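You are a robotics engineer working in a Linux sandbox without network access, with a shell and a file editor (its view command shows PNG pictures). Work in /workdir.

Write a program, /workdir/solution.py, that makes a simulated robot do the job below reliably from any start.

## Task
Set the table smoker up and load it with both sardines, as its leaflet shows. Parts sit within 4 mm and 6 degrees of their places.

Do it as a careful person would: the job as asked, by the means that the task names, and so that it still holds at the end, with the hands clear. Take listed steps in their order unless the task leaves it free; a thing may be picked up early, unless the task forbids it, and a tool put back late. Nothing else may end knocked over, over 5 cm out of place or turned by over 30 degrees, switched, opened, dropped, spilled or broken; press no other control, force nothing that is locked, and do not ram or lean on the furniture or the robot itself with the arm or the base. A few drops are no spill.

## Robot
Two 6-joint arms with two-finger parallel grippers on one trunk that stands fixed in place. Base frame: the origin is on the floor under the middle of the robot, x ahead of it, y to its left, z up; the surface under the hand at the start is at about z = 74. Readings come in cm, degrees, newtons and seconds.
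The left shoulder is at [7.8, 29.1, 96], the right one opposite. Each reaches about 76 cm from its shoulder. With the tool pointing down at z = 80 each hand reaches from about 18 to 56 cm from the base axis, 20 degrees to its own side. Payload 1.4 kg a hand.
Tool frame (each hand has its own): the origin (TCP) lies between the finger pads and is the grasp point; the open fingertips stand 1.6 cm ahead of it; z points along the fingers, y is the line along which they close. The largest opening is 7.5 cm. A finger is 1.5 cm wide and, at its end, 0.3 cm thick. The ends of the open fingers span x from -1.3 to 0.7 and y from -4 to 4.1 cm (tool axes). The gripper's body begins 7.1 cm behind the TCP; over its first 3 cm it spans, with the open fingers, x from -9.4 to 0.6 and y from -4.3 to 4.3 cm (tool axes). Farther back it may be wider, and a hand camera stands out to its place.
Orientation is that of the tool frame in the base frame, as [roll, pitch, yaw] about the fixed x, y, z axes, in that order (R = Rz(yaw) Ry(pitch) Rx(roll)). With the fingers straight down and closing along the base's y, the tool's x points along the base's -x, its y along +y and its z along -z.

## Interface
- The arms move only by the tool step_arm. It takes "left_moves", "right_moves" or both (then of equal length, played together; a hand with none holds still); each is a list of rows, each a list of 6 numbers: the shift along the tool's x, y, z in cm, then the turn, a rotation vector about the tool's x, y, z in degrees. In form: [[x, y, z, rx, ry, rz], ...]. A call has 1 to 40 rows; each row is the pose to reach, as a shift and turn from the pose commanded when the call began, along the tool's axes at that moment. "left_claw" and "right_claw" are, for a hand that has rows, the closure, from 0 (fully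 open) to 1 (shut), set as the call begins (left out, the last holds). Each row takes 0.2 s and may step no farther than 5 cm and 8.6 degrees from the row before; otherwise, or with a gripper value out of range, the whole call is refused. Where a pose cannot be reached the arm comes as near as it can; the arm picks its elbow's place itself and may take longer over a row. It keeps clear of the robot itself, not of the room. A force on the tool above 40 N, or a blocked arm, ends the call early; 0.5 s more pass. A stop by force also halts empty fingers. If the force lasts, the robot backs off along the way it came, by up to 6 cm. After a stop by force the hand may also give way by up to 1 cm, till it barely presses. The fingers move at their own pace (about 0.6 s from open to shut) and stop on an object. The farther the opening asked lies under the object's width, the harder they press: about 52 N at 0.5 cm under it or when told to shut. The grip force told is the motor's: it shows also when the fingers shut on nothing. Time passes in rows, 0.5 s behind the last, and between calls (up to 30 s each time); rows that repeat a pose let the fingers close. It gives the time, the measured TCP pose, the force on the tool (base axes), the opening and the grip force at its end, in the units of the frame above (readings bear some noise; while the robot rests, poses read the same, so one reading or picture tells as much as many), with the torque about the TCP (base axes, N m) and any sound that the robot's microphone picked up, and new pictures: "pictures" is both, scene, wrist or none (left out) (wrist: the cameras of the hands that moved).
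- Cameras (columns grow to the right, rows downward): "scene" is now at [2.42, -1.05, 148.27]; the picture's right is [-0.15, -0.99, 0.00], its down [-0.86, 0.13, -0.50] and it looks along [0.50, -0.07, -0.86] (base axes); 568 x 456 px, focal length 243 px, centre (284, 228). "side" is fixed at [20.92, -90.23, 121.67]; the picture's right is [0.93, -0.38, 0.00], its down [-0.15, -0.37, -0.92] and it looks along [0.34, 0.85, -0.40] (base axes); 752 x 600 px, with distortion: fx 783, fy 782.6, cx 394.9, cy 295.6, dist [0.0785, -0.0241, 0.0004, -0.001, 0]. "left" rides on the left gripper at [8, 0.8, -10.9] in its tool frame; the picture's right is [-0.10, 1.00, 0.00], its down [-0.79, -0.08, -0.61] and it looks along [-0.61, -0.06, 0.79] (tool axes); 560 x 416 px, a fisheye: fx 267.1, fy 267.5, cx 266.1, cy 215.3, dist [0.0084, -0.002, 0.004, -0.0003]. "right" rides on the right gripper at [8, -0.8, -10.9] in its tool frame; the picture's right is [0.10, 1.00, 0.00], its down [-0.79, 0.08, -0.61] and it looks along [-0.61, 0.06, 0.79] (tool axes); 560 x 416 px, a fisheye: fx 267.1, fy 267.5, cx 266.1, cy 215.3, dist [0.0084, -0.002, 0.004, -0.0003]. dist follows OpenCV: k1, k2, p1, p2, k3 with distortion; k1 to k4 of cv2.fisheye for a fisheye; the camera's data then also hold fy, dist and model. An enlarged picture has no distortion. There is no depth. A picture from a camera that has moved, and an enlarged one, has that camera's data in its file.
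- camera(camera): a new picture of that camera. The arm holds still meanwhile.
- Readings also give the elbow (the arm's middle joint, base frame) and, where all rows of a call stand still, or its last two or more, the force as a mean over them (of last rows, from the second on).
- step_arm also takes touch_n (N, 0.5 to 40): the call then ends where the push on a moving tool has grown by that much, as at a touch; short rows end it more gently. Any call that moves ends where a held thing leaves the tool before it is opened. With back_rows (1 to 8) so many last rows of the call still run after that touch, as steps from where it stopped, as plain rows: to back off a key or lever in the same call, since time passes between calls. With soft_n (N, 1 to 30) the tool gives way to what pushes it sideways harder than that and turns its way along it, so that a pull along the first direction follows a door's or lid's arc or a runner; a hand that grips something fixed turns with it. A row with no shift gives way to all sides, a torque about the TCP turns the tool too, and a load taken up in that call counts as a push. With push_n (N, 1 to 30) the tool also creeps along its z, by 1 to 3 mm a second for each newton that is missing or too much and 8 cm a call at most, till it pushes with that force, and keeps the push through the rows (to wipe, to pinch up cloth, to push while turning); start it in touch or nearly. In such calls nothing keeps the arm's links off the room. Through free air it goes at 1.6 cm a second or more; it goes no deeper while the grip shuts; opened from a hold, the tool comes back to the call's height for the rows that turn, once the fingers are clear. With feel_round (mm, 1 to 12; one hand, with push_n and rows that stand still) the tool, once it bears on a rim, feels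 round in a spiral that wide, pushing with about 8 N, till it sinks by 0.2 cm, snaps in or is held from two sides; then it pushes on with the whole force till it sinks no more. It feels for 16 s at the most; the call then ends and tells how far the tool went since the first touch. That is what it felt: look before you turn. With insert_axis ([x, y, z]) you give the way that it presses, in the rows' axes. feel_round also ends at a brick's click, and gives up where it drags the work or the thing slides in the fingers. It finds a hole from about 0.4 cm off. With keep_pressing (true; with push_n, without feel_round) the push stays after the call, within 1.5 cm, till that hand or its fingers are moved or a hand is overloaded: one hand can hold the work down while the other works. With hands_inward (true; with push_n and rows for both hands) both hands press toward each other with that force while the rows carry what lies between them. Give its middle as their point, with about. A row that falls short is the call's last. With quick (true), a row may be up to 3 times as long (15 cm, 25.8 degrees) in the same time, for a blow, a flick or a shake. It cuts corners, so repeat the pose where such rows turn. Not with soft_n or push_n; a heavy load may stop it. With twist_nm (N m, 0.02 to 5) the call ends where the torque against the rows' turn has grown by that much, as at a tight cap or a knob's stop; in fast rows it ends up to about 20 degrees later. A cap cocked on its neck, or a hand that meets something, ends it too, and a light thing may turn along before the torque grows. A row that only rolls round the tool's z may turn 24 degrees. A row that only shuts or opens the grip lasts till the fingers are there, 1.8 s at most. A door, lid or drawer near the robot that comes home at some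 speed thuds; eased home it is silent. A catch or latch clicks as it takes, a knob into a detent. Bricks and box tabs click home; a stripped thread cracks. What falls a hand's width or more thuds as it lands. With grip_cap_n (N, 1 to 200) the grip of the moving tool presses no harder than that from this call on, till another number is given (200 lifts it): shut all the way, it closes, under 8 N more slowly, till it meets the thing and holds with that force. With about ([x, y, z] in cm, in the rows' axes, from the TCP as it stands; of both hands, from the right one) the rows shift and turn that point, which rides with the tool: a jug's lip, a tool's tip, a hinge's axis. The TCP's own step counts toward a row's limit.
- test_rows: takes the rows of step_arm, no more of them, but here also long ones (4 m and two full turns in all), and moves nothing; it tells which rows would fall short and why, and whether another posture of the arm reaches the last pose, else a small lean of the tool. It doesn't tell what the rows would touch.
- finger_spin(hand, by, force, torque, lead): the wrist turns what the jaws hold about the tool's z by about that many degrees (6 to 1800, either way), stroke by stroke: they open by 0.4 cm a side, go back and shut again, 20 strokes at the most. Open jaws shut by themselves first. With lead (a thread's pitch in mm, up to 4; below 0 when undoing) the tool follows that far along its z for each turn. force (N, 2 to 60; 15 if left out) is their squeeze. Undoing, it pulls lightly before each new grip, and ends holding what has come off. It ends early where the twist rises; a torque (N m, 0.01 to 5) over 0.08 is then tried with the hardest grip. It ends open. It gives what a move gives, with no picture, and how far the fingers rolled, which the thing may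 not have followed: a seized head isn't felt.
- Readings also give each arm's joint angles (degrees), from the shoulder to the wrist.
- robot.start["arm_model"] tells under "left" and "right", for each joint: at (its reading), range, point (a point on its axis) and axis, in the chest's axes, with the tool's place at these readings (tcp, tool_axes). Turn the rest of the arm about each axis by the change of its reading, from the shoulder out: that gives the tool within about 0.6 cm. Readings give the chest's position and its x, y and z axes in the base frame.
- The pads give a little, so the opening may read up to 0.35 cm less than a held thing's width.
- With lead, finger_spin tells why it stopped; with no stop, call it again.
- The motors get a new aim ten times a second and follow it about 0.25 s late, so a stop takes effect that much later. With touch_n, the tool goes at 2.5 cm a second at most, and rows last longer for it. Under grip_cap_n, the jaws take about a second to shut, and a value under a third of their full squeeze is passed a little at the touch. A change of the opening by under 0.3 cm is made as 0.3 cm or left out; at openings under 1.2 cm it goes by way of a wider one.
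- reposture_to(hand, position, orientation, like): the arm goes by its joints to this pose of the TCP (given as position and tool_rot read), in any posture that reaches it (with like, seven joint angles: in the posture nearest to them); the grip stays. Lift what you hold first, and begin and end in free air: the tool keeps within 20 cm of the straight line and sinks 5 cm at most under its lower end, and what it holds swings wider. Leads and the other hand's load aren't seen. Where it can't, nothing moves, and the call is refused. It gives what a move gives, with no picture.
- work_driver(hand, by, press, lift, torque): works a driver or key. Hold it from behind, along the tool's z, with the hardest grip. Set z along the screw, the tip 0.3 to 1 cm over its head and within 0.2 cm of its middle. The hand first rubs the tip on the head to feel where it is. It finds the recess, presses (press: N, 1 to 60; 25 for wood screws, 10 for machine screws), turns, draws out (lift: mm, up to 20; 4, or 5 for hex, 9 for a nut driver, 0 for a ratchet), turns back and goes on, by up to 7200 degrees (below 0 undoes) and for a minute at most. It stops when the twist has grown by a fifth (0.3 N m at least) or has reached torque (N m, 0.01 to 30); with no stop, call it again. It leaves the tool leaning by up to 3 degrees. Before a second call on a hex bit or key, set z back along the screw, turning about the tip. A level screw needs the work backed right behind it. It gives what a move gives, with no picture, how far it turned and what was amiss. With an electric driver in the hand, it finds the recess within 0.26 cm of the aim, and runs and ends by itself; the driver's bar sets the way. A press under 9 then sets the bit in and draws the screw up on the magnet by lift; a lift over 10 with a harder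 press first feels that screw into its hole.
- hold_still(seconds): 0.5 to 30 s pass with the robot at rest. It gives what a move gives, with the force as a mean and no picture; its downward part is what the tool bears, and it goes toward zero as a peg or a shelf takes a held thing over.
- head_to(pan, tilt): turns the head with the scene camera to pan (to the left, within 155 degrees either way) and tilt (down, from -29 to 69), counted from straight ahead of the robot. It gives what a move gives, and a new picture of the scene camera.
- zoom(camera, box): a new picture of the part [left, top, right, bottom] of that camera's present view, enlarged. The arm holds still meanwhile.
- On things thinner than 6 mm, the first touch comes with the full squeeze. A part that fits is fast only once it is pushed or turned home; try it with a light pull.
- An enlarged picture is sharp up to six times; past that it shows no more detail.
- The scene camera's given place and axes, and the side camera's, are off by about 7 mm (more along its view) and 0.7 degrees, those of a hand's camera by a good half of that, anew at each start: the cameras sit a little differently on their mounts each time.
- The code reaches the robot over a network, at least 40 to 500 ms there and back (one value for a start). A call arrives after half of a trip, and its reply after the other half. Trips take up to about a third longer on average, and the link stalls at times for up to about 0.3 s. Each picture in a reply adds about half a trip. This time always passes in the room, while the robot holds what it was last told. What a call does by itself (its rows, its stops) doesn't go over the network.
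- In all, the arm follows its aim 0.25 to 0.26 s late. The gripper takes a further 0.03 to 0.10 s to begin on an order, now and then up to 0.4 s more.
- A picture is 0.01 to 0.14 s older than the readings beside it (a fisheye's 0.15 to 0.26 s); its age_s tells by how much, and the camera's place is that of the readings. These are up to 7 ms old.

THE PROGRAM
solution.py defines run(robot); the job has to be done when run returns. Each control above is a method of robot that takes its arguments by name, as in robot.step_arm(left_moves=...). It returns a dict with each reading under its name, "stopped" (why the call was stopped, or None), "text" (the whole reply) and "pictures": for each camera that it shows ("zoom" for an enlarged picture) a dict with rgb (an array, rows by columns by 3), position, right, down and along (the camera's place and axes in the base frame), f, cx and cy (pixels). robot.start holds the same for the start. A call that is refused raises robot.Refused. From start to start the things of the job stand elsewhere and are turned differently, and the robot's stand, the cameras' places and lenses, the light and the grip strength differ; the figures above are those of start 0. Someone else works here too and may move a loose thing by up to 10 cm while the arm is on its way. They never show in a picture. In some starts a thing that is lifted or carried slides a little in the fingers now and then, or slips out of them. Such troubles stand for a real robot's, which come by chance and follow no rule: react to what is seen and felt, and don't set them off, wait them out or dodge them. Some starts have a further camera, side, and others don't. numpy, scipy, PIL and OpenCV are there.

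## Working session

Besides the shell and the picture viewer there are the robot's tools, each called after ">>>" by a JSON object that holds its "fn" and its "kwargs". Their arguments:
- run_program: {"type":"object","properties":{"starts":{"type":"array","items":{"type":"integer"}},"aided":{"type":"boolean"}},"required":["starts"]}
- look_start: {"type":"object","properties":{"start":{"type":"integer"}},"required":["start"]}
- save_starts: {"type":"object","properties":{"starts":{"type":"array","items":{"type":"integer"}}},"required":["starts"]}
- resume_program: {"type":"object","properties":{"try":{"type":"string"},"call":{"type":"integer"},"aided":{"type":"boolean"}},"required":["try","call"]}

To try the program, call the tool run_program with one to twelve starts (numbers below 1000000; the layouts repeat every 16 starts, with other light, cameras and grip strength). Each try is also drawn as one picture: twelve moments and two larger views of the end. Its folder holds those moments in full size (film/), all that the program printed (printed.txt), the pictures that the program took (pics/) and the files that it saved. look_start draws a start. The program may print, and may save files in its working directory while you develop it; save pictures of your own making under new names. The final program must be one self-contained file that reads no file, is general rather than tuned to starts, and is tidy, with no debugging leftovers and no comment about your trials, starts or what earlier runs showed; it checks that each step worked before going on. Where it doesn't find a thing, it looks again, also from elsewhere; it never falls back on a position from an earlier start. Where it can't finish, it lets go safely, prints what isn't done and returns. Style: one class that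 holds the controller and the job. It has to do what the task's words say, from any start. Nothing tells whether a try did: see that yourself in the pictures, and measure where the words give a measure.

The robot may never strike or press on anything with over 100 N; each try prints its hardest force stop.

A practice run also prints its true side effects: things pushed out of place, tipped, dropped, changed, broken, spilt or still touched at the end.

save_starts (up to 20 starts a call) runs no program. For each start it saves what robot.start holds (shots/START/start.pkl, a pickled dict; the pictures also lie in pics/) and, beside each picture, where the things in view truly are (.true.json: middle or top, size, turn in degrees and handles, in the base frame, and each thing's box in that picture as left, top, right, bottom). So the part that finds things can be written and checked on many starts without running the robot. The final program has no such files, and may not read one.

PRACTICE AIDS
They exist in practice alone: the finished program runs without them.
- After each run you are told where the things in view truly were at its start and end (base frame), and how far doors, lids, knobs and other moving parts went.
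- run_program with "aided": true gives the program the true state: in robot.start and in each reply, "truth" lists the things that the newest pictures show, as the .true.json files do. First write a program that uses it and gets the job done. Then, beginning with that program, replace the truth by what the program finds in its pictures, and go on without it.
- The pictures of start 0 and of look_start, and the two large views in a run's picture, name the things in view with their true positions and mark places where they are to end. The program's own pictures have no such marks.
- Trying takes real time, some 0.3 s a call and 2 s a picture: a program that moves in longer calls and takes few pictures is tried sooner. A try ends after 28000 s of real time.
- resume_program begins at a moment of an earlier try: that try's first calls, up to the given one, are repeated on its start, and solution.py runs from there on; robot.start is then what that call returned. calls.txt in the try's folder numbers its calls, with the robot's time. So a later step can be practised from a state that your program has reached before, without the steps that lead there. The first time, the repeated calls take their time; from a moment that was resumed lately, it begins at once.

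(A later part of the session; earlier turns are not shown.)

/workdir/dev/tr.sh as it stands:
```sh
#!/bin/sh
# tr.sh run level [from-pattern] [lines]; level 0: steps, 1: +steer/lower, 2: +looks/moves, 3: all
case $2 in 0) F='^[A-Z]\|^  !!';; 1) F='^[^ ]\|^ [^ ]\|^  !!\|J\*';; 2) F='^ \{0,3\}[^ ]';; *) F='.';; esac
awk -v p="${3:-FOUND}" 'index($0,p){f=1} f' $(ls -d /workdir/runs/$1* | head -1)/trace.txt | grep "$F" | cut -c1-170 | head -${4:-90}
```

```bash
cd /workdir; cat src/p4_plan.py
```

```text
# ---------------------------------------------------------------- grasps

# Where each part belongs: on what and how high above that one's foot. On its way down it passes gates, narrow places
# that high above its seat (0: it is lined up once more before it lands), with this clearance. Its height, as the
# cameras tell it, may be off by slack, and while it is held it seems nearer to the robot by bias.
Seat = namedtuple('Seat', 'support height gates clearance slack bias')
SEATS = {
    'burner': Seat('stand', .6, (.7,), .2, .38, -.03),
    'pan': Seat('stand', 6.2, (1.2,), .2, .6, .08),
    'cup': Seat('pan', .33, (7.45, .55), .2, .38, 0),
    'plate': Seat('pan', .33, (7.45, 3.7, 0), .3, .7, .1),
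    'rack': Seat('pan', 4, (3.8, 0), .3, .7, .06),
    'sardine': Seat('pan', 4.4, (3.4, 0), .25, .6, 0),
    'lid': Seat('pan', 7.05, (.75,), .3, .38, .03),
}
STEPS = ('burner', 'pan', 'cup', 'plate', 'rack', 'sardine 1', 'sardine 2', 'lid')
SARDINE_OFFSET = 2.82
ROUND = ('burner', 'cup')
HEADINGS = {'burner': 1, 'cup': 1, 'sardine': 360}  # the turn after which a part looks the same, if not 180
FOOT = {what: np.array(mirrored([corner])) for what, corner in (
    ('stand', (9.8, 6.4, 0)), ('burner', (0, 0, 0)), ('cup', (0, 0, 0)), ('pan', (9.2, 5.8, 0)),
    ('plate', (7.65, 5.3, 0)), ('rack', (8.7, 5.3, 0)), ('sardine', (3.5, .2, .8)), ('lid', (8.7, 5.3, 0)))}

# Holds: where on the part, how high the fingertips, the camera's sides, the width held, the opening to come with,
# how far the fingers reach over it, and a cost.
ALL_SIDES = tuple(range(0, 360, 15))
HOLDS = {
    'stand': [((0, 0), .55, ALL_SIDES, 6.2, 7.5, .7, 0)],
    'burner': [((0, 0), 1.15, ALL_SIDES, 5, 6.2, 1.35, 0)],
    'cup': [((0, 0), .8, ALL_SIDES, 4.5, 5.4, 1.2, 0)],
    'lid': [((0, 0), 1.7, ALL_SIDES, 2.8, 4.4, 2, 0)],
    'pan': [((x, y), 5.4, (0, 180), .2, 2, 2.4, .08 * x * x) for x in (-4, -2, 0, 2, 4) for y in (-5.7, 5.7)],
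    'plate': [((x, 0), 2.6, (0, 180), .36, 1.8, .8, .5 * x * x) for x in (-1, 0, 1)]
    + [((0, 0), 2.6, (90, 270), 4, 5, .8, .6)],
    'rack': [((x, 0), 1, (0, 180), .3, 1.8, 2, .4 * x * x) for x in (-1, 0, 1)]
    + [((0, 0), 1.2, (90, 270), 4.9, 5.9, 1.8, .6)],
    'sardine': [((x, 0), .15, (0, 180), 2.8, 3.3, 1.3, .3 * (x + 1.2) ** 2) for x in (-2.2, -1.2, -.2)],
    'sardine askew': [((x, 0), .15, (0, 180), width, width + .5, 1.3, cost)
                      for x, width, cost in ((-4.6, 2.3, .8), (-1.2, 2.8, 0), (4.2, 1.5, .8))],
    'plate overturned': [((x, y), -1.9, (90, 270), .27, 2, 1.9, 0) for x in (-7.52, 7.52) for y in (-4.3, 4.3)],
}
# Grasps of one family differ only by a turn that leaves the part looking the same.
Grasp = namedtuple('Grasp', 'pose depth width opening cost family')
LEANS, TOPPLED_LEANS = list(range(-10, 51, 5)), [-80, -70, -60, -50, -40, 65, 75, 85, 95]
TWISTS = list(itertools.product(range(-24, 25, 8), (-12, 0, 12)))  # about the upright and about a fish's length


def make_grasps(what):
    grasps, families = [], {}
    leans, twists = LEANS + TOPPLED_LEANS * (what in ROUND), TWISTS if what == 'sardine askew' else [(0, 0)]
    leans, over = (range(-60, 61, 5), np.diag([1., -1, -1, 1])) if what == 'plate overturned' else (leans, EYE)
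    for (x, y), tips, sides, width, opening, depth, cost in HOLDS[what]:
        for side, lean, (skew, roll) in itertools.product(sides, leans, twists):
            axes = turn([np.radians(roll), 0, 0]) @ tool((0, 0, 0), side + skew, lean)[:3, :3]
            wide = opening + .04 * abs(skew)
            lowest = min((axes @ [edge, end * wide / 2, 1.6])[2] for edge in (.7, -.5) for end in (-1, 1))
            place = np.array([x, y, 0]) - axes @ [.1, 0, 1.6 - depth / 2]
            same = () if what in ROUND else (x, y, side)
            if same and kind(what) != 'sardine':
                same = min(same, (-x, -y, (side + 180) % 360))
            grasps.append(Grasp(over @ pose((*place[:2], tips - lowest), axes), depth, width, wide,
                                cost + ((lean - 10) ** 2 + skew ** 2 + 3 * roll ** 2) / 900,
                                families.setdefault((same, lean), len(families))))
    return sorted(grasps, key=lambda grasp: grasp.family)


def hull(opening):
    """Points on the fingers, the gripper's body and its camera, in the tool frame."""
    finger = ((1.6, .7, -.5, .2), (.8, .75, -1.3, .33), (-.1, .8, -2.2, .47), (-1, .9, -3, .6), (-1.8, .95, -3.8, .9),
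              (-2.5, 1, -4.5, 1.2), (-3.5, 1.05, -6, 1.6), (-4.2, 1.1, -9.2, 1.9), (-5.3, 1.1, -9.3, 2.35))
    points = [(x, side * (opening / 2 + y), z) for z, front, back, thick in finger for side in (-1, 1)
              for x in np.linspace(back, front, 2 + int((front - back) / 1.4)) for y in (0, thick)]
    points += itertools.product(np.linspace(-9.4, .8, 5), np.linspace(-4.3, 4.3, 5), (-6.3, -8))
    points += itertools.product(range(0, 8), (-1, 1), (-11.3,))
    points += [(8.7 + x, y, z - 11.8) for x, z in ((-1.4, 0), (1.4, 0), (0, 1.4), (0, -1.4)) for y in (-1.8, 1.8)]
    return np.array(points, float)


GRASPS = {what: make_grasps(what) for what in HOLDS}
GRASP_POSES = {what: np.array([grasp.pose for grasp in grasps]) for what, grasps in GRASPS.items()}
GRASP_COSTS = {what: np.array([grasp.cost for grasp in grasps]) for what, grasps in GRASPS.items()}
GRASP_HULLS = {what: np.array([apply(grasp.pose, hull(grasp.opening)) for grasp in grasps])
               for what, grasps in GRASPS.items()}
FAMILIES = {what: grasps[-1].family + 1 for what, grasps in GRASPS.items()}
TALLEST = 8
BERTH = .03 + .05 * np.maximum(np.linalg.norm(hull(0) - [0, 0, 1.6], axis=1) - 1, 0)


def by_family(what, costs):
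    return costs.reshape(costs.shape[:-1] + (FAMILIES[what], -1))


def others(layout, *names):
    return [(kind(name), T) for name, T in layout.items() if name not in names]


def crowding(what, T, things):
    """A cost for each grasp of a part at T among things; infinite where the hand doesn't fit."""
    points = apply(T, GRASP_HULLS[what])
    free = np.minimum(room(points, things + [(what, T)] * (what in SHAPES)), points[..., 2] - TABLE)
    spare = ((free - BERTH) / (2 * BERTH))[:, BERTH > .3].min(1)
    costs = .4 * np.clip(1 - spare, 0, 1) ** 2 + .8 * (free < BERTH).any(1) + GRASP_COSTS[what] / 2
    if kind(what) == 'sardine':  # no fin or wall may come between the fingers
        spans = np.array([np.linspace(*apply(T @ grasp.pose, mirrored([(.1, grasp.opening / 2, .6)], (1,))), 30)
                          for grasp in GRASPS[what]])
        costs[room(spans, things).min(1) == 0] = np.inf
    return np.where((free > .65 * BERTH).all(1), costs, np.inf)


def beyond(points, ground):
    """How far points are outside the known table, where other things may stand; toward the robot there are none."""
    planes = ground[ground[:, 0] > -.5]
    return (points[..., :2] @ planes[:, :2].T + planes[:, 2]).max(-1)


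def trespass(points, ground):
    """A cost for a hand whose points are low over the unknown table."""
    return .5 * (np.maximum(beyond(points, ground) - 3.5, 0) * (points[..., 2] < TABLE + TALLEST + 2.5)).max(-1)


def access(what, T, things, lift, shunned=()):
    """A cost for each hand and grasp of a part at T, from where it has to go up by lift. It is higher near the
    shunned pairs of hand and tool pose."""
    poses = T @ GRASP_POSES[what]
    costs = np.array([np.maximum(strain(hand, poses), strain(hand, flat(z=lift) @ poses)) for hand in HANDS])
    for hand, failed in shunned:
        costs[HANDS.index(hand)] += .7 * np.exp(-((poses - failed) ** 2 * [4, 4, 4, .05]).sum((1, 2)))
    return costs + crowding(what, T, things)


def survey(what, places, crowded):
    """Like access for many places at once, by place, hand and family, with one crowding for all."""
    usable = np.isfinite(crowded)
    costs = np.full((len(places), 2, len(crowded)), np.inf)
    for h, hand in enumerate(HANDS):
        near = np.linalg.norm(places[:, :2, 3] - SHOULDER[hand][:2], axis=1) < 72
        poses = places[near, None] @ GRASP_POSES[what][usable]
        costs[np.ix_(near, [h], usable)] = (strain(hand, poses) + crowded[usable])[:, None]
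    return by_family(what, costs).min(-1)


# ---------------------------------------------------------------- plans

Transfer = namedtuple('Transfer', 'cost hand grasp goal')
Slide = namedtuple('Slide', 'cost route')
TOLL, DETOUR, CRAMPED = 1.5, 3.0, 16.0


def seat_pose(name, layout, flip=0):
    """Where a part belongs, its support being where the layout has it."""
    seat = SEATS[kind(name)]
    offset = {'sardine 1': SARDINE_OFFSET, 'sardine 2': -SARDINE_OFFSET}.get(name, 0)
    return layout[seat.support] @ flat(yaw=flip) @ flat(0, offset, seat.height)


def rise(name):
    return SEATS[kind(name)].gates[0] + 1


def handled_as(name, T):
    return 'plate overturned' if name == 'plate' and tilt(T) > TOPPLED else kind(name)


def transfer(name, layout, goal, lift, ground, shunned=()):
    """The best hand and grasp to take a part to goal, and that goal turned as the grasp will bring it."""
    what, things = handled_as(name, layout[name]), others(layout, name)
    pick, place = (by_family(what, access(what, T, things, up, shunned) + trespass(apply(T, GRASP_HULLS[what]), ground))
                   for T, up in ((layout[name], 3), (goal, lift)))
    costs = pick.min(-1) + place.min(-1)
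    h, family = np.unravel_index(costs.argmin(), costs.shape)
    taken, given = (GRASPS[what][family * pick.shape[-1] + side[h, family].argmin()] for side in (pick, place))
    return Transfer(costs.min(), HANDS[h], taken, goal @ given.pose @ inv(taken.pose))


def clear_at(what, places, things, ground, margin):
    """At which places a part would stand on the known table with that much room around it."""
    x, y = HALF_SIZE[what]
    ring = [(a, b) for a in np.linspace(-x, x, 9) for b in np.linspace(-y, y, 7)]
    points = apply(places, np.array([(a, b, .5) for a, b in ring]))
    on_table = (points[..., :2] @ ground[:, :2].T + ground[:, 2]).max((1, 2)) < 0
    result = on_table.copy()
    for other, T in things:
        local = np.abs(apply(inv(T), points.reshape(-1, 3))[:, :2]).reshape(len(places), -1, 2)
        result &= np.linalg.norm(np.maximum(local - HALF_SIZE[other], 0), axis=-1).min(1) > margin
    return result


def free_places(name, layout, ground):
    yaws = range(0, HEADINGS.get(kind(name), 180), 20)
    spots = itertools.product(np.arange(24, 64, 2.), np.arange(-40, 41, 2.), yaws)
    places = np.array([flat(x, y, TABLE, yaw) for x, y, yaw in spots])
    return places[clear_at(kind(name), places, others(layout, name), ground, 1.2)]


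def resting_place(name, layout, ground, hand, grasp, near):
    """A free place on the table, not far from near, where the hand can put down what it holds."""
    places = free_places(name, layout, ground)
    places = np.vstack([places @ flat(yaw=yaw) for yaw in range(0, 360, 30 if kind(name) in ROUND else 180)])
    costs = strain(hand, places @ grasp.pose) + .1 * np.linalg.norm(places[:, :2, 3] - near[:2, 3], axis=1)
    for index in np.argsort(costs)[:200]:
        points = apply(places[index] @ grasp.pose, hull(grasp.opening))
        if costs[index] < np.inf and room(points, others(layout, name)).min() > .8 and not trespass(points, ground):
            return places[index]
    return near


def stopover(name, layout, goal, ground, shunned):
    """A transfer to a free place on the table from where the part can better be taken to goal."""
    what, things = kind(name), others(layout, name)
    places = free_places(name, layout, ground)
    there = survey(what, places, crowding(what, flat(z=TABLE), []))
    first = (there + by_family(what, access(what, layout[name], things, 3)).min(-1)).min((1, 2))
    second = (there + by_family(what, access(what, goal, things, rise(name))).min(-1)).min((1, 2))
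    plans = [Transfer(np.inf, None, None, None)]
    for index in np.argsort(first + second)[:40:4]:
        plan = transfer(name, layout, places[index], 3, ground, shunned)
        onward = transfer(name, {**layout, name: plan.goal}, goal, rise(name), ground, shunned)
        plans.append(plan._replace(cost=plan.cost + onward.cost))
    return min(plans, key=lambda plan: plan.cost)


def tipped(what, roll, pitch=0):
    """A part tipped that far about its x and its y, its lowest point at zero."""
    T = pose(axes=turn(np.radians([roll, pitch, 0])))
    return flat(z=-apply(T, SKELETON[what])[:, 2].min()) @ T


def tumbles(what):
    """Ways in which a part may lie after a fall."""
    if what in ROUND:
        return [tipped(what, roll) for roll in (0, 30, 90)]
    if what == 'sardine':
        return [tipped(what, 0, pitch) for pitch in (0, -20, 20)]
    rolled = [tipped(what, roll) for roll in (0, 20, 40, 60, 85, 155, 175)]
    return rolled + [tipped(what, 0, pitch) for pitch in (18, 36)]


def fallen(what, T, things):
    """Where a part lands if it falls straight down from T."""
    falls = np.arange(0, 30, .2)
    points = apply(T, SKELETON[what]) - falls[:, None, None] * [0, 0, 1]
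    return flat(z=-falls[np.argmax(np.minimum(room(points, things), points[..., 2] - TABLE).min(1) < .1)]) @ T


def could_rest(what, T, things):
    """Whether a part at T is borne by the table or by things, and isn't sunk into them."""
    points = apply(T, SKELETON[what])
    sunk = points[:, 2].min() < TABLE - 1 or (room(points + [0, 0, 1], things) == 0).mean() > .35
    return not sunk and T[2, 3] - fallen(what, T, things)[2, 3] < 2


def at_rest(T):
    """A round part rocked from T onto its foot or its side, whichever is nearer."""
    axis, lying = T[:3, 2], tilt(T) > TOPPLED
    about = np.cross([0, 0, 1], axis)
    return nudge(T, np.r_[0, 0, 0, about / (np.linalg.norm(about) + 1e-9) * np.radians(90 * lying - tilt(T))])


def righting(name, layout, ground, shunned):
    """A transfer that turns a toppled part so far that it drops on its foot, or an upturned cup onto its side.
    Where that can't be done, it lays the part as it is where it can."""
    what, held, things = kind(name), handled_as(name, layout[name]), others(layout, name)
    pick, spots = by_family(held, access(held, layout[name], things, 3)).min(-1), free_places(name, layout, ground)
    if what == 'plate':
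        slants = {58: 1, 180: 4.5}
    else:
        slants = {25: 1.2, 42: 2.1, 90: 4.5} if tilt(layout[name]) > TOPPLED else {80: 0, 0: 4.5}
    plans, onward = [Transfer(np.inf, None, None, None)], np.inf
    for slant, cost in slants.items():
        stance = flat(y=-1.5 * (slant == 58)) @ tipped(what, slant)
        places = np.vstack([spots @ flat(yaw=yaw) @ stance for yaw in range(0, 360, 30 if what in ROUND else 180)])
        there = survey(held, places, crowding(held, flat(z=TABLE) @ stance, []))
        rest = cost + np.where(slant % 90, 0, (there + onward).min((1, 2))) + .04 * np.abs(places[:, 0, 3] - 40)
        rest += 3 * np.maximum(2 - room(apply(places, SKELETON[what]), things).min(1), 0)
        onward = np.minimum(onward, cost + there.min(0))
        for index in np.argsort((there + pick).min((1, 2)) + rest)[:240:10 if what in ROUND else 4]:
            plan = transfer(name, layout, places[index], 3, ground, shunned)
            plans.append(plan._replace(cost=plan.cost + rest[index]))
    return min(plans, key=lambda plan: plan.cost)


def aside(name, layout, ground):
    """A transfer to a free place on the table that leaves more room round the stand."""
    places = free_places(name, layout, ground)
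    gaps = np.linalg.norm(apply(places, SKELETON[kind(name)])[..., :2] - layout['stand'][:2, 3], axis=-1).min(1)
    plans = [transfer(name, layout, place, 3, ground) for place in places[np.argsort(-gaps)[:8]]]
    return next((plan for plan in plans if plan.cost < DETOUR), Transfer(np.inf, None, None, None))


def with_stand_at(T, layout, done):
    motion = T @ inv(layout['stand'])
    return {name: motion @ place if name == 'stand' or name in done else place for name, place in layout.items()}


def outlook(layout, done, stands, flips):
    """What each step still to do would cost, by pose of the stand and step."""
    layout, columns = dict(layout), {}
    motions = stands @ inv(layout['stand'])
    built = ['stand'] + list(done)
    for name in (name for name in STEPS if name not in done):
        what = kind(name)
        goals = [seat_pose(name, layout, flip) for flip in (flips if what == 'sardine' else [0])]
        things = others(layout, name, *built) if len(stands) > 1 else others(layout, name)
        pick = by_family(what, access(what, layout[name], things, 3)).min(-1)
        crowded = crowding(what, goals[0], [(kind(part), layout[part]) for part in built])
        place = np.array([survey(what, flat(z=rise(name)) @ motions @ goal, crowded) for goal in goals])
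        columns[name] = np.minimum((place + pick).min((2, 3)), place.min((2, 3)) + DETOUR + pick.min())
        layout[name] = goals[0]
        built.append(name)
    costs = np.stack([np.broadcast_to(column, (len(flips), len(stands))) for column in columns.values()], -1)
    best = np.minimum(costs, 20).sum(-1).argmin(0)
    return costs[best, np.arange(len(stands))], np.array(flips)[best]


def burden(costs):
    return np.minimum(costs, 20).sum(-1)


def best_slide(layout, done, ground, flips):
    """The least cost of the steps still to do, and the poses along which the stand is to be slid for that."""
    start = layout['stand']
    stay = Slide(burden(outlook(layout, done, start[None], flips)[0])[0] + 2 * DETOUR * (tilt(start) > 2), [])
    if stay.cost < TOLL + .4 * (len(STEPS) - len(done)):
        return stay
    cells = list(itertools.product(range(-11, 4), range(-13, 14), range(-8, 9)))
    places = np.array([flat(start[0, 3] + 1.75 * i, start[1, 3] + 1.75 * j, TABLE, heading(start) + 15 * k)
                       for i, j, k in cells])
    things = others(layout, 'stand', *done)
    near = np.min([np.linalg.norm(places[:, :2, 3] - SHOULDER[hand][:2], axis=1) for hand in HANDS], axis=0) < 65
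    usable = near & clear_at('stand', places, things, ground, .9)
    free = {cell: place for cell, place, ok in zip(cells, places, usable) if ok}
    tight = dict(zip(free, ~clear_at('stand', np.reshape(list(free.values()), (-1, 4, 4)), things, ground, 1.8)))
    routes, queue = {}, [(0., (0, 0, 0), [])]
    while queue:
        length, cell, route = heapq.heappop(queue)
        if cell not in routes:
            routes[cell] = length, route
            for step in itertools.product((-1, 0, 1), repeat=3):
                after = tuple(np.add(cell, step))
                if after in free and after not in routes:
                    heapq.heappush(queue, (length + np.linalg.norm(step) + tight[after], after, route + [after]))
    ends = [cell for cell in routes if any(cell) and sum(cell) % 2 == 0]
    if not ends:
        return stay
    effort = TOLL + np.array([.1 * routes[cell][0] + .6 * tight[cell] for cell in ends])
    rough = effort + burden(outlook(layout, done, np.array([free[cell] for cell in ends]), flips)[0])
    slides = [stay]
    for index in np.argsort(rough)[:12:2]:
        route = [free[cell] for cell in routes[ends[index]][1]]
        costs = outlook(with_stand_at(route[-1], layout, done), done, route[-1][None], flips)[0]
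        slides.append(Slide(effort[index] + burden(costs)[0], route))
    return min(slides, key=lambda slide: slide.cost)


def clearing(layout, done, ground, flips, cost):
    """A loose part and its transfer aside, if a slide of the stand then beats this cost."""
    best = None
    for name in ('plate', 'rack', 'cup', 'pan', 'lid'):
        plan = aside(name, layout, ground)
        if plan.cost < np.inf:
            total = DETOUR + plan.cost + best_slide({**layout, name: plan.goal}, done, ground, flips).cost
            if total < cost:
                best, cost = (name, plan), total
    return best


def stroke(layout, done, route, shunned):
    """The hand and grasp to move the stand by, and as much of the route as that grasp can follow."""
    costs = []
    for T in [layout['stand']] + route:
        moved = with_stand_at(T, layout, done)
        costs.append(access('stand', T, others(moved, 'stand'), 1 if costs else 3, shunned))
    worst = np.maximum.accumulate(costs)
    count = max([n for n in range(1, len(route) + 1) if worst[n].min() < 4], default=0)
    h, index = np.unravel_index((worst[count] + np.mean(costs[:count + 1], axis=0)).argmin(), worst[count].shape)
    return HANDS[h], GRASPS['stand'][index], route[:count]


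def known_table(layout):
    """Half-planes (a x + b y + c < 0) around where the parts stand, and a little farther behind the stand."""
    corners = [apply(T, np.c_[mirrored([(*HALF_SIZE[kind(name)], 0)])]) for name, T in layout.items()]
    behind = layout['stand'][:3, 3] + [[12.5, -7, 0], [12.5, 7, 0]]
    planes = ConvexHull(np.vstack(corners + [behind])[:, :2]).equations
    return planes - [0, 0, 1]
```

```bash
cd /workdir; cat src/p3_vision.py; grep -n -i -A14 "def sardine\|def fish" src/p2_shapes.py | head -60
```

```text
# ---------------------------------------------------------------- pictures

DIRECTIONS = 12
Match = namedtuple('Match', 'pose share score count information pull')


def camera_pose(picture):
    u, _, v = np.linalg.svd(np.array([picture['right'], picture['down'], picture['along']], float).T)
    return pose(picture['position'], u @ v)


def project(picture, points):
    """Pixels of points given in the camera's frame."""
    if picture.get('model') == 'fisheye':
        r = np.hypot(points[..., 0], points[..., 1]) + 1e-9
        a = np.arctan2(r, points[..., 2])
        scale = a * np.polyval(np.r_[np.array(picture['dist'])[::-1], 1], a * a) / r
    else:
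        scale = 1 / np.maximum(points[..., 2], 1e-3)
    focal = np.array([picture['f'], picture.get('fy', picture['f'])])
    return points[..., :2] * scale[..., None] * focal + [picture['cx'] - .5, picture['cy'] - .5]


def in_view(picture, points):
    pixels = project(picture, points)
    inside = ((pixels > 2) & (pixels < np.array(picture['rgb'].shape[1::-1]) - 3)).all(-1)
    return inside & (points[..., 2] > np.maximum(.56 * np.linalg.norm(points, axis=-1), 1))


def with_edges(picture, cover=(), fish=None):
    """The picture with its gradient tensor and, for each direction, the distance to the nearest edge in quarter pixels.
    Edges are left out within the hull of cover, points in the camera's frame. For a fish at that distance, thin bright
    lines such as wires are left out too, and the blue-green of its back counts for more."""
    light = np.log(picture['rgb'].astype(np.float32) + 30)
    if fish:
        wire = cv2.getStructuringElement(cv2.MORPH_ELLIPSE, (int(.45 * picture['f'] / fish) // 2 * 2 + 1,) * 2)
        light = np.dstack([cv2.morphologyEx(light.mean(2), cv2.MORPH_OPEN, wire),
                           4 * cv2.GaussianBlur(light[..., 1:].mean(2) - light[..., 0], (0, 0), 1.2)])
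    light = cv2.GaussianBlur(light, (0, 0), .9)
    gx, gy = cv2.Scharr(light, -1, 1, 0) / 32, cv2.Scharr(light, -1, 0, 1) / 32
    xx, xy, yy = (gx * gx).mean(2), (gx * gy).mean(2), (gy * gy).mean(2)
    angle, strength = .5 * np.arctan2(2 * xy, xx - yy), np.sqrt(np.hypot(2 * xy, xx - yy))
    noise = max(.008, 3 * float(np.percentile(strength, 35)))
    mask = np.ones_like(strength)
    if len(cover):
        cv2.fillConvexPoly(mask, cv2.convexHull(np.clip(project(picture, cover), -2000, 2000).astype(np.int32)), 0)
        mask = cv2.erode(mask, np.ones((9, 9)))
        xx, xy, yy, strength = xx * mask, xy * mask, yy * mask, strength * mask
    x, y = np.meshgrid(*(np.arange(n, dtype=np.float32) for n in strength.shape[::-1]))
    ridge = strength > noise
    for side in (-1, 1):
        ridge &= strength >= cv2.remap(strength, x + side * np.cos(angle), y + side * np.sin(angle), cv2.INTER_LINEAR)
    nearest = []
    for k in range(DIRECTIONS):
        on = ridge & (np.cos(2 * (angle - k * np.pi / DIRECTIONS)) > np.cos(2.2 * np.pi / DIRECTIONS))
        on &= cv2.boxFilter(on.astype(np.uint8), -1, (5, 5), normalize=False) >= 4
        nearest.append(np.minimum(4 * cv2.distanceTransform((~on).astype(np.uint8), cv2.DIST_L2, 3), 255))
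    return dict(picture, cover=cover, clear=mask > 0, tensor=np.dstack([xx, xy, yy]), noise=noise,
                nearest=np.array(nearest, np.uint8))


def seen_edges(picture, members, T, blockers, count):
    """Edge points of members, (shape, pose in a frame that is at T from the camera), which neither they nor
    blockers, (shape, pose from the camera, margin), hide; with their directions and edge numbers."""
    found = []
    blockers = list(blockers) + [(shape, T @ M, -.02) for shape, M in members]
    for index, (shape, M) in enumerate(members):
        points, ways, numbers = outline(shape, inv(T @ M)[:3, 3], .15 if shape.body else .3)
        found.append((apply(M, points), ways @ M[:3, :3].T, np.where(numbers < 0, -1, numbers + 1000 * index)))
    points, ways, numbers = (np.concatenate(column) for column in zip(*found))
    keep = np.flatnonzero(in_view(picture, apply(T, points)))
    x, y = project(picture, apply(T, points[keep])).astype(int).T
    keep = keep[picture['clear'][y, x]]
    for shape, B, margin in blockers:
        keep = keep[~hidden(shape, apply(inv(B) @ T, points[keep]), inv(B)[:3, 3], margin)]
    keep = keep[np.linspace(0, len(keep) - 1, min(count, len(keep))).astype(int)]
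    return points[keep], ways[keep], numbers[keep]


def linearised(picture, T, points, ways):
    """Pixels of edge points, the edges' normals there, and how the pixels move with a nudge of T."""
    placed = apply(T, points)
    pixels = project(picture, placed)
    slope = np.stack([project(picture, placed + step) - pixels for step in np.eye(3) * 1e-3], -1) * 1e3
    along = (slope @ (ways @ T[:3, :3].T)[..., None])[..., 0]
    along /= np.linalg.norm(along, axis=1)[:, None] + 1e-9
    turning = np.cross((placed - T[:3, 3])[:, None], slope)
    return pixels, np.c_[-along[:, 1], along[:, 0]], np.concatenate([slope, turning], -1)


def direction_bins(normals):
    return np.round(np.arctan2(normals[:, 1], normals[:, 0]) / np.pi * DIRECTIONS).astype(int) % DIRECTIONS


def signs(numbers):
    return np.where(numbers < 0, -1, 1)


def search(picture, members, T0, covariance, blockers, tries=1200):
    """The pose near T0 whose edges lie closest to the picture's, by an annealed random search."""
    random = np.random.default_rng(0)
    root = np.linalg.cholesky(covariance + 1e-10 * np.eye(6))
    height, width = picture['rgb'].shape[:2]
    best, pool, blur = np.zeros(6), None, None
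    while True:
        T = nudge(T0, root @ best)
        points, ways, numbers = seen_edges(picture, members, T, blockers, 200)
        if len(points) < 12:
            return T
        pixels, normals, slope = linearised(picture, T, points, ways)
        slope = slope @ root
        across = np.einsum('ni,nij->nj', normals, slope)
        stiffness = across.T @ across / len(points)
        if pool is None:
            if np.trace(stiffness) < .7:
                return T
            blur = float(np.clip(np.sqrt(np.trace(stiffness)) / 3, 1.5, 9))
            pool = np.vstack([best, 1.3 * random.standard_normal((2 * tries, 6))])
        else:
            stride = np.linalg.cholesky(np.linalg.inv(2 * np.eye(6) + stiffness / blur ** 2))
            steps = random.standard_normal((tries, 6)) @ stride.T
            parents = pool[(random.random(tries) ** 2 * len(pool)).astype(int)]
            pool = np.vstack([pool, parents + steps * random.uniform(.3, 1.2, (tries, 1))])
        x, y = (np.clip(pixels[:, i] + (pool - best) @ slope[:, i].T + .5, 0, size - 1).astype(int)
                for i, size in enumerate((width, height)))
        gain = 1 / (1 + (np.arange(256) / 4 / blur) ** 2)
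        nearest = picture['nearest'].ravel()[(direction_bins(normals) * height + y) * width + x]
        score = gain[nearest] @ signs(numbers) / len(points)
        pool = pool[np.argsort(.004 * (pool ** 2).sum(1) - score)[:60]]
        best = pool[0]
        if blur < 1.1:
            return nudge(T0, root @ best)
        blur *= .72


def edge_offsets(picture, pixels, normals, reach):
    """How far along its normal each point is from an edge of the picture (99 for none), and that edge's weight."""
    steps = np.arange(-reach - .5, reach + .6, .5)
    places = (pixels[:, None] + steps[:, None] * normals[:, None]).astype(np.float32)
    xx, xy, yy = np.moveaxis(cv2.remap(picture['tensor'], places[..., 0], places[..., 1], cv2.INTER_LINEAR), -1, 0)
    nx, ny = normals[:, :1], normals[:, 1:]
    across = xx * nx * nx + 2 * xy * nx * ny + yy * ny * ny
    profile = cv2.GaussianBlur(np.sqrt(np.maximum(across - 4 * (xx + yy - across), 0)).astype(np.float32), (5, 1), .9)
    before, here, after = profile[:, :-2], profile[:, 1:-1], profile[:, 2:]
    peak = (here >= before) & (here > after) & (here > .8 * picture['noise'])
    offset = steps[1:-1] + .25 * (before - after) / np.minimum(before - 2 * here + after, -1e-9)
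    weight = here / (here + 2 * picture['noise'])
    chosen = np.arange(len(pixels)), np.where(peak, weight / (1 + (2 * offset / reach) ** 2), 0).argmax(1)
    return np.where(peak[chosen], offset[chosen], 99.), weight[chosen] * peak[chosen]


def match(picture, members, T0, covariance, blockers=()):
    """Fits members, expected at T0 from the camera, to the picture's edges. Gives the pose, the share of their edge
    points that met an edge, a finer score, and the evidence on the nudge from T0: an information matrix and vector."""
    T = search(picture, members, T0, covariance, blockers)
    prior = np.linalg.inv(covariance + 1e-10 * np.eye(6))
    for turn_number, reach in enumerate((3, 3, 2.5, 2.5, 2, 2)):
        if turn_number % 3 == 0:
            points, ways, numbers = seen_edges(picture, members, T, blockers, 600)
        if len(points) < 12:
            return Match(T0, 0., 0., 0, np.zeros((6, 6)), np.zeros(6))
        pixels, normals, slope = linearised(picture, T, points, ways)
        across = np.einsum('ni,nij->nj', normals, slope)
        offset, weight = edge_offsets(picture, pixels, normals, reach)
        variance = .3 ** 2 + (.03 * np.linalg.norm(across[:, :3], axis=1)) ** 2
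        _, edge, size = np.unique(numbers, return_inverse=True, return_counts=True)
        trust = weight * (numbers >= 0) / variance / (1 + offset ** 2 / (4 * variance)) ** 2
        weighted = across.T * trust / (2 + size[edge] / 4)
        information, pull = weighted @ across, weighted @ (offset + across @ between(T0, T))
        T = nudge(T0, np.linalg.solve(information + prior, pull))
    met = np.abs(offset[numbers >= 0]) < 1.5
    score = np.mean(signs(numbers) / (1 + offset ** 2))
    return Match(T, met.sum() / max(len(met), 1), score, len(met), information, pull)


def borrowed(picture, members, T, known):
    """The share of the edge points of members, at T from the camera, that lie along edges of known things."""
    blockers = [(shape, B, -.02) for shape, B in known]
    own, other = (linearised(picture, B, *seen_edges(picture, shapes, B, blockers, 3000)[:2])
                  for shapes, B in ((members, T), (known, EYE)))
    return ((cdist(own[0], other[0]) < 2.5) & (np.abs(own[1] @ other[1].T) > .96)).any(1).mean()


def tempered(found, floor):
    """A match's evidence, made no surer than the covariance floor allows."""
    softening = np.linalg.inv(np.eye(6) + found.information @ floor)
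    return softening @ found.information, softening @ found.pull


def faces_as_taken(picture, T, blockers):
    """Whether the end of a cup at T that the camera sees looks as it should, the top speckled with chips and the bottom
    plain; None if too little of it shows."""
    points = seen_edges(picture, [(CUP_ENDS, EYE)], T, blockers, 600)[0]
    facing = -T[:3, 2] @ T[:3, 3] / np.linalg.norm(T[:3, 3])
    if len(points) < 35 or abs(facing) < .25:
        return None
    x, y = project(picture, apply(T, points)).round().astype(int).T
    blue = np.log(cv2.blur(picture['rgb'], (3, 3))[y, x, 2] + 30.)
    return (np.median(np.abs(blue[2:] - blue[:-2])) > .09) == (facing > 0)


def from_above(picture, camera, region):
    """The picture as its camera would take it looking straight down, cut to a region (x0, x1, y0, y1) of the table."""
    x0, x1, y0, y1 = region
    above, scale = pose(camera[:3, 3], np.diag([1., -1, -1])), 9
    view = dict(f=scale * (camera[2, 3] - TABLE), cx=scale * (camera[0, 3] - x0), cy=scale * (y1 - camera[1, 3]))
    x, y = np.meshgrid(np.arange(x0, x1, 1 / scale) + .5 / scale, np.arange(y1, y0, -1 / scale) - .5 / scale)
    pixels = project(picture, apply(inv(camera), np.dstack([x, y, np.full_like(x, TABLE)]))).astype(np.float32)
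    rgb = cv2.remap(picture['rgb'], pixels[..., 0], pixels[..., 1], cv2.INTER_LINEAR, borderMode=cv2.BORDER_REFLECT)
    return with_edges(dict(view, rgb=rgb)), above


def candidates(view, above, region, members, step, yaws, count=6):
    """The likeliest ways to turn members about the upright and shift them along the table, in a view from above."""
    xs, ys = np.arange(region[0], region[1], step), np.arange(region[2], region[3], step)
    gain = (1 / (1 + (np.arange(256) / 4 / (5 * step)) ** 2)).astype(np.float32)
    gains = gain[np.pad(view['nearest'], ((0, 0), (1, 1), (1, 1)), constant_values=255)]
    scores = np.zeros((len(yaws), len(ys), len(xs)), np.float32)
    for score, yaw in zip(scores, yaws):
        T = inv(above) @ flat(xs.mean(), ys.mean(), 0, yaw)
        points, ways, numbers = seen_edges(view, members, T, (), 100)
        pixels, normals, slope = linearised(view, T, points, ways)
        for (u, v), k, scale, sign in zip(pixels + 1.5, direction_bins(normals), slope[:, 0, 0], signs(numbers)):
            rows = np.clip(v - scale * (ys - ys.mean()), 0, gains.shape[1] - 1).astype(int)
            columns = np.clip(u + scale * (xs - xs.mean()), 0, gains.shape[2] - 1).astype(int)
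            score += int(sign) * gains[k][rows][:, columns]
    places = []
    for _ in range(count):
        k, j, i = np.unravel_index(scores.argmax(), scores.shape)
        places.append(flat(xs[i], ys[j], 0, yaws[k]))
        alike = np.abs((np.array(yaws) - yaws[k] + 180) % 360 - 180) < 100
        scores[np.ix_(alike | (yaws[-1] < 180), np.abs(ys - ys[j]) < 2.5, np.abs(xs - xs[i]) < 2.5)] = 0
    return places
```

```bash
cd /workdir; grep -n -i "sardine\|fish" src/p2_shapes.py; grep -n -A16 "SARDINE\b\|def sardine" src/p2_shapes.py | head -50; sh dev/tr.sh 039_start137 1 | grep -n -i "sar\|left the" | head -60
```

```text
5:# flanks of rods (end, end, radius) or of a fish's body (x, half width) are what a camera sees as edges; along gaps it
121:    'sardine': Shape(lines=mirrored(path((5.2, .42, .8), (7.03, 1.41, .8), (5.77, 0, .8)), (1,))
1:FOUND sta[58 1]97 pan[58 29]87 lid[40 30]6 pla[60 -23]177 bur[45 -8]0 tra[40 6]96 sar[43 6]-84 sar[38 6]-84 rac[43 -25]95 cup[36 -8]0 missing 
85:PICK sardine 1 left lean 15 [-1.3 0.0 1.9] side 96 t=705
88:DROP sardine 1 from 78.2 [43.3 6.3 73.6]
89:TROUBLE the left hand was stopped: stopped in row 10 (left hand): the held thing left the tool; th
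```

```bash
cd /workdir; cat dev/wrapper.py; ls runs/039_start137 runs/039_start137/obs | head -30; ls runs/039_start137/obs | wc -l
```

```text
import sys; sys.path.insert(0,'/workdir/dev')
from tracer import run
runs/039_start137:
calls.txt
film
film.png
moves.pkl
obs
pics
printed.txt
solution.py
tape.pkl
trace.txt

runs/039_start137/obs:
001.pkl
002.pkl
003.pkl
004.pkl
005.pkl
006.pkl
007.pkl
008.pkl
009.pkl
010.pkl
011.pkl
012.pkl
013.pkl
014.pkl
015.pkl
016.pkl
017.pkl
290
```

```bash
cd /workdir; sed -n 116,128p src/p2_shapes.py; sh dev/tr.sh 039_start137 3 "PICK sardine 1" 70 | cut -c1-220; cat dev/ov.py | head -50
```

```text
                 circles=[(1.4, 2.1), (1.4, 3.6)], tubes=[(0, 1.4, 2.1, 3.6)]),
    'tray': Shape(lines=rectangle(8, 6.25, .8, 1.2) + rectangle(7.75, 6, .9, 1.2),
                  boxes=[((-7.7, -6, 0), (7.7, 6, .25))],
                  lattices=mirrored([((7.75, -6.25, 0), (8, 6.25, .9))], (0,))
                  + mirrored([((-8, 6, 0), (8, 6.25, .9))], (1,))),
    'sardine': Shape(lines=mirrored(path((5.2, .42, .8), (7.03, 1.41, .8), (5.77, 0, .8)), (1,))
                     + path((-6.8, -.15, .8), (-6.8, .15, .8)),
                     body=[(-6.8, .15), (-6.55, .38), (-5.6, .85), (-4, 1.19), (-1.7, 1.33), (1, 1.23), (3.3, .84),
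                           (5.2, .31)],
                     boxes=[((-4, -.8, .35), (1, .8, 1.25))],
                     lattices=[((-5, -1.3, .5), (2.5, 1.3, 1.1)), ((-6.8, -.9, 0), (6.8, .9, 1.6))]),
}
CUP_ENDS = Shape(circles=[(r, z) for r in (.5, 1, 1.5) for z in (0, 2)], tubes=[(0, 2.25, 0, 2)])
PICK sardine 1 left lean 15 [-1.3 0.0 1.9] side 96 t=705
  move l 25 dq [-47.5 33.4 -14.4 -30.9 -13.3 35.0] qerr [-0.1 -0.1 0.3 -0.0 0.0 0.0] err [-.14 .05 -.08] F [0 1 2]
  grip left 4.3 -> 4.28 0.0
   #189 l sar1*94 [.58 -.29 .41][3.6 0.9 1.7] 
  move l 9 dq [-2.2 6.4 1.5 -8.0 4.6 -1.3] qerr [0.1 0.1 -0.1 0.2 -0.0 0.2] err [-.01 .13 -.07] F [-1 1 3]
   #190 l sar1*94 [.03 .15 -.02][0.1 0.3 -0.1] 
     drive l 3 dq [0.0 0.4 0.0 -0.7 -0.4 -0.4] qerr [-0.1 0.2 -0.0 -0.2 -0.1 0.1] err [-.03 -.12 -.11] F [1 0 2]
      -> [.03 .12] side 0.13 z[-.13 -.09] 
   #191 l sar1*93 [.00 .03 .03][-0.1 -0.1 -0.0] 
 steer left 1 [.04 .07] side 0.09 z[-.12 -.09]
     drive l 3 dq [0.0 0.9 0.0 -0.7 0.3 -0.1] qerr [-0.0 -0.1 0.1 -0.0 0.3 -0.2] err [-.02 .07 -.00] F [-0 1 2]
      -> [.02 -.08] side 0.09 z[-.01 .01] 
     drive l 3 dq [0.0 0.9 0.0 -0.8 -0.2 0.2] qerr [-0.0 -0.2 0.1 -0.3 0.0 0.1] err [.11 -.07 .11] F [0 0 2]
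      -> [-.11 .07] side 0.14 z[.11 .12] 
     drive l 3 dq [0.0 0.8 0.0 -0.3 0.0 0.0] qerr [-0.0 0.1 0.0 -0.1 -0.2 -0.1] err [-.07 -.03 -.11] F [-2 1 2]
      -> [.08 .03] side 0.08 z[-.13 -.09] 
 lower left 0.1 3 [.08 .03] side 0.08 z[-.13 -.09] F [-2 1 2]
   #192 l sar1*85 [.02 -.04 -.05][0.0 -0.4 -0.2] 
  grip left 0.0 -> 2.6 6.2
DROP sardine 1 from 78.2 [43.3 6.3 73.6]
TROUBLE the left hand was stopped: stopped in row 10 (left hand): the held thing left the tool; th
 relax left
  grip left 3.3 -> 3.29 0.2
  move l 12 dq [0.0 -4.7 -5.6 10.3 -0.0 0.0] qerr [0.1 -0.5 0.3 -0.3 -0.0 0.1] err [.09 .03 .22] F [1 0 -3]
   #193 l sar1*7 [.08 .04 -.17][0.0 0.5 0.3] 
  move l 24 dq [46.8 -32.9 18.9 26.3 12.4 -36.0] qerr [-0.0 0.8 -0.4 0.3 -0.2 -0.1] err [.06 -.07 -.16] F [-4 -2 -2]
   #194 s sar1 31  
   #195 s   
   #196 s  [-.00 -.00 -.00][0.0 -0.0 0.0] 
   #197 s  [-.00 -.00 -.00][-0.0 -0.0 -0.0] 
   #198 s sar1*53 [-.01 .24 -.16][0.0 -0.3 -0.5] 
   #199 s sar1*52 [-.13 .18 -.12][0.0 -0.1 -0.2] 
   #200 s  [-.00 -.00 .00][0.0 -0.0 -0.0] 
   #201 s  [-.00 -.00 .00][0.0 0.0 -0.0] 
   #202 s  [.00 -.00 .00][0.0 0.0 -0.0] 
   #203 s sar1*57 [-.13 -.42 -.23][-3.8 4.5 -2.8] 
   #204 s sar1*52 [-.00 .03 -.15][-2.2 -5.3 -0.3] 
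   #205 s sar1*88 [-.05 .08 .60][-1.5 1.2 -0.5] 
FOUND sar[42 6]-64 missing 
PICK sardine 1 left lean 15 [-1.3 0.0 1.9] side 115 t=749
  move l 26 dq [-51.1 31.5 -12.0 -34.0 -5.7 14.2] qerr [-0.1 0.1 -0.2 0.3 0.0 -0.1] err [-.05 -.01 .03] F [0 0 2]
  grip left 3.3 -> 3.29 0.0
   #206 l sar1*63 [-.11 .10 .22][-1.1 0.2 -0.6] 
  move l 9 dq [0.3 4.3 5.1 -10.2 -0.9 -0.4] qerr [-0.0 0.0 0.0 0.0 -0.1 -0.0] err [-.03 -.02 -.02] F [0 -1 2]
   #207 l sar1*69 [.20 -.07 -.04][-0.1 0.3 -0.5] 
     drive l 3 dq [0.4 0.8 0.0 -0.7 0.0 -0.2] qerr [0.0 0.0 0.1 -0.1 -0.1 0.1] err [-.04 .02 -.08] F [-0 0 3]
      -> [.05 -.02] side 0.05 z[-.08 -.07] 
   #208 l sar1*66 [-.01 -.02 -.03][0.1 0.2 -0.2] 
 steer left 1 [.03 .01] side 0.04 z[-.08 -.08]
     drive l 3 dq [0.0 0.9 0.0 -0.7 0.2 -0.4] qerr [0.0 -0.2 0.1 -0.1 0.2 0.1] err [.03 .06 .08] F [-0 0 3]
      -> [-.04 -.07] side 0.08 z[.07 .09] 
     drive l 3 dq [0.0 1.0 0.0 -0.8 -0.2 -0.1] qerr [0.0 -0.1 0.1 -0.2 0.0 0.0] err [.06 -.03 .04] F [-1 0 3]
      -> [-.06 .03] side 0.07 z[.04 .04] 
     drive l 3 dq [0.0 0.8 0.0 -0.5 0.0 -0.1] qerr [0.0 -0.1 0.2 -0.3 -0.1 0.0] err [.04 -.04 .02] F [-1 0 1]
      -> [-.04 .04] side 0.06 z[.02 .02] 
 lower left 0.1 3 [-.04 .04] side 0.06 z[.02 .02] F [-1 0 1]
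   #209 l sar1*64 [-.04 -.04 -.01][0.0 -0.0 -0.2] 
  grip left 0.0 -> 2.53 6.2
  move l 9 dq [-0.0 -4.2 -2.0 6.2 0.0 0.0] qerr [-0.0 0.1 0.1 0.0 0.1 0.1] err [-.08 .09 -.13] F [1 0 -4]
   #210 l sar1*59 [.05 .15 .29][2.2 0.6 -0.5] 
PUT sardine 1 [36.0 -12.0 74.0] -80
  move l 41 dq [-20.5 15.8 -29.3 10.4 0.1 -3.6] qerr [-0.2 -0.2 0.1 0.0 -0.2 -0.5] err [-.20 -.12 .14] F [-0 -0 3]
   #211 l sar1*73 [-.03 -.01 .05][-0.3 -0.6 -0.8] 
   #212 s  [-.05 -.04 -.04][-0.1 -0.3 0.3] 
  move l 5 dq [-0.4 1.4 2.2 -4.5 0.6 -0.2] qerr [0.2 0.4 -0.6 0.7 0.2 0.2] err [.14 .17 -.11] F [1 1 2]
   #213 l sar1*66 [-.01 -.00 .01][-0.1 -0.4 -0.5] 
   #214 s  [-.01 -.01 -.01][-0.1 -0.1 0.1] 
  move l 4 dq [-0.5 -0.1 2.3 -3.3 0.6 -0.3] qerr [0.1 -0.1 0.4 -0.3 -0.1 0.2] err [.04 .10 -.04] F [5 -6 -2]
     drive l 3 dq [0.0 0.8 0.0 -0.7 -0.2 -0.2] qerr [-0.1 -0.1 0.2 -0.1 -0.0 0.0] err [-.09 .04 -.03] F [-0 1 3]
      -> [.09 -.04] side 0.11 z[-.04 -.03] 
"""ov.py run out n1 n2 ... : overlays of fitted poses on logged pictures"""
import sys,glob,pickle
from main import *
def load(run,n):
    d=pickle.load(open(sorted(glob.glob("/workdir/runs/%s*/obs/%03d.pkl"%(run,n)),key=len)[0],'rb'))
    d['picture']['rgb']=cv2.imdecode(d['picture']['rgb'],1); d['picture']['clear']=np.ones(d['picture']['rgb'].shape[:2],bool); return d
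COL=[(255,0,0),(0,255,0),(0,255,255),(255,255,0),(255,0,255),(255,128,0)]
def draw(d,k=1.,raw=False):
    p=d['picture']; im=cv2.resize(p['rgb'],None,fx=k,fy=k,interpolation=cv2.INTER_CUBIC)
    A=d['after']
    if not raw:
      for i,n in enumerate(x for x in A if x in PARTS):
        bl=[(SHAPES[kind(o)],A[o],-.02) for o in A if o in PARTS and o!=n]+[(gripper_shape(d['opening'][h]),A[h],.1) for h in HANDS]
        pts=seen_edges(p,[(SHAPES[kind(n)],EYE)],A[n],bl,260)[0]
        for u,v in project(p,apply(A[n],pts)): cv2.circle(im,(int((u+.5)*k*4-2),int((v+.5)*k*4-2)),3,COL[i%6],-1,cv2.LINE_AA,2)
    return im
if __name__=='__main__':
    run,out=sys.argv[1:3]; ims=[]; k=1.; cols=2
    for a in sys.argv[3:]:
        if a[0]=='k': k=float(a[1:]); continue
        if a[0]=='c': cols=int(a[1:]); continue
        im=draw(load(run,int(a.strip('r'))),k,'r' in a); c=np.zeros((int(456*k),int(568*k),3),np.uint8); c[:im.shape[0],:im.shape[1]]=im[:c.shape[0],:c.shape[1]]
        cv2.putText(c,a,(4,16),0,.5,(255,255,0),1); ims.append(c)
    while len(ims)%cols: ims.append(0*ims[0])
    cv2.imwrite('/workdir/v/'+out,np.vstack([np.hstack(ims[i:i+cols]) for i in range(0,len(ims),cols)])[...,::-1])
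```

```bash
cd /workdir/dev; python3 ov.py 039_start137 roll.png c3 k.9 190r 193r 198r 205r 206r 207r 207 210r 213r
```

```text
(no output)
```

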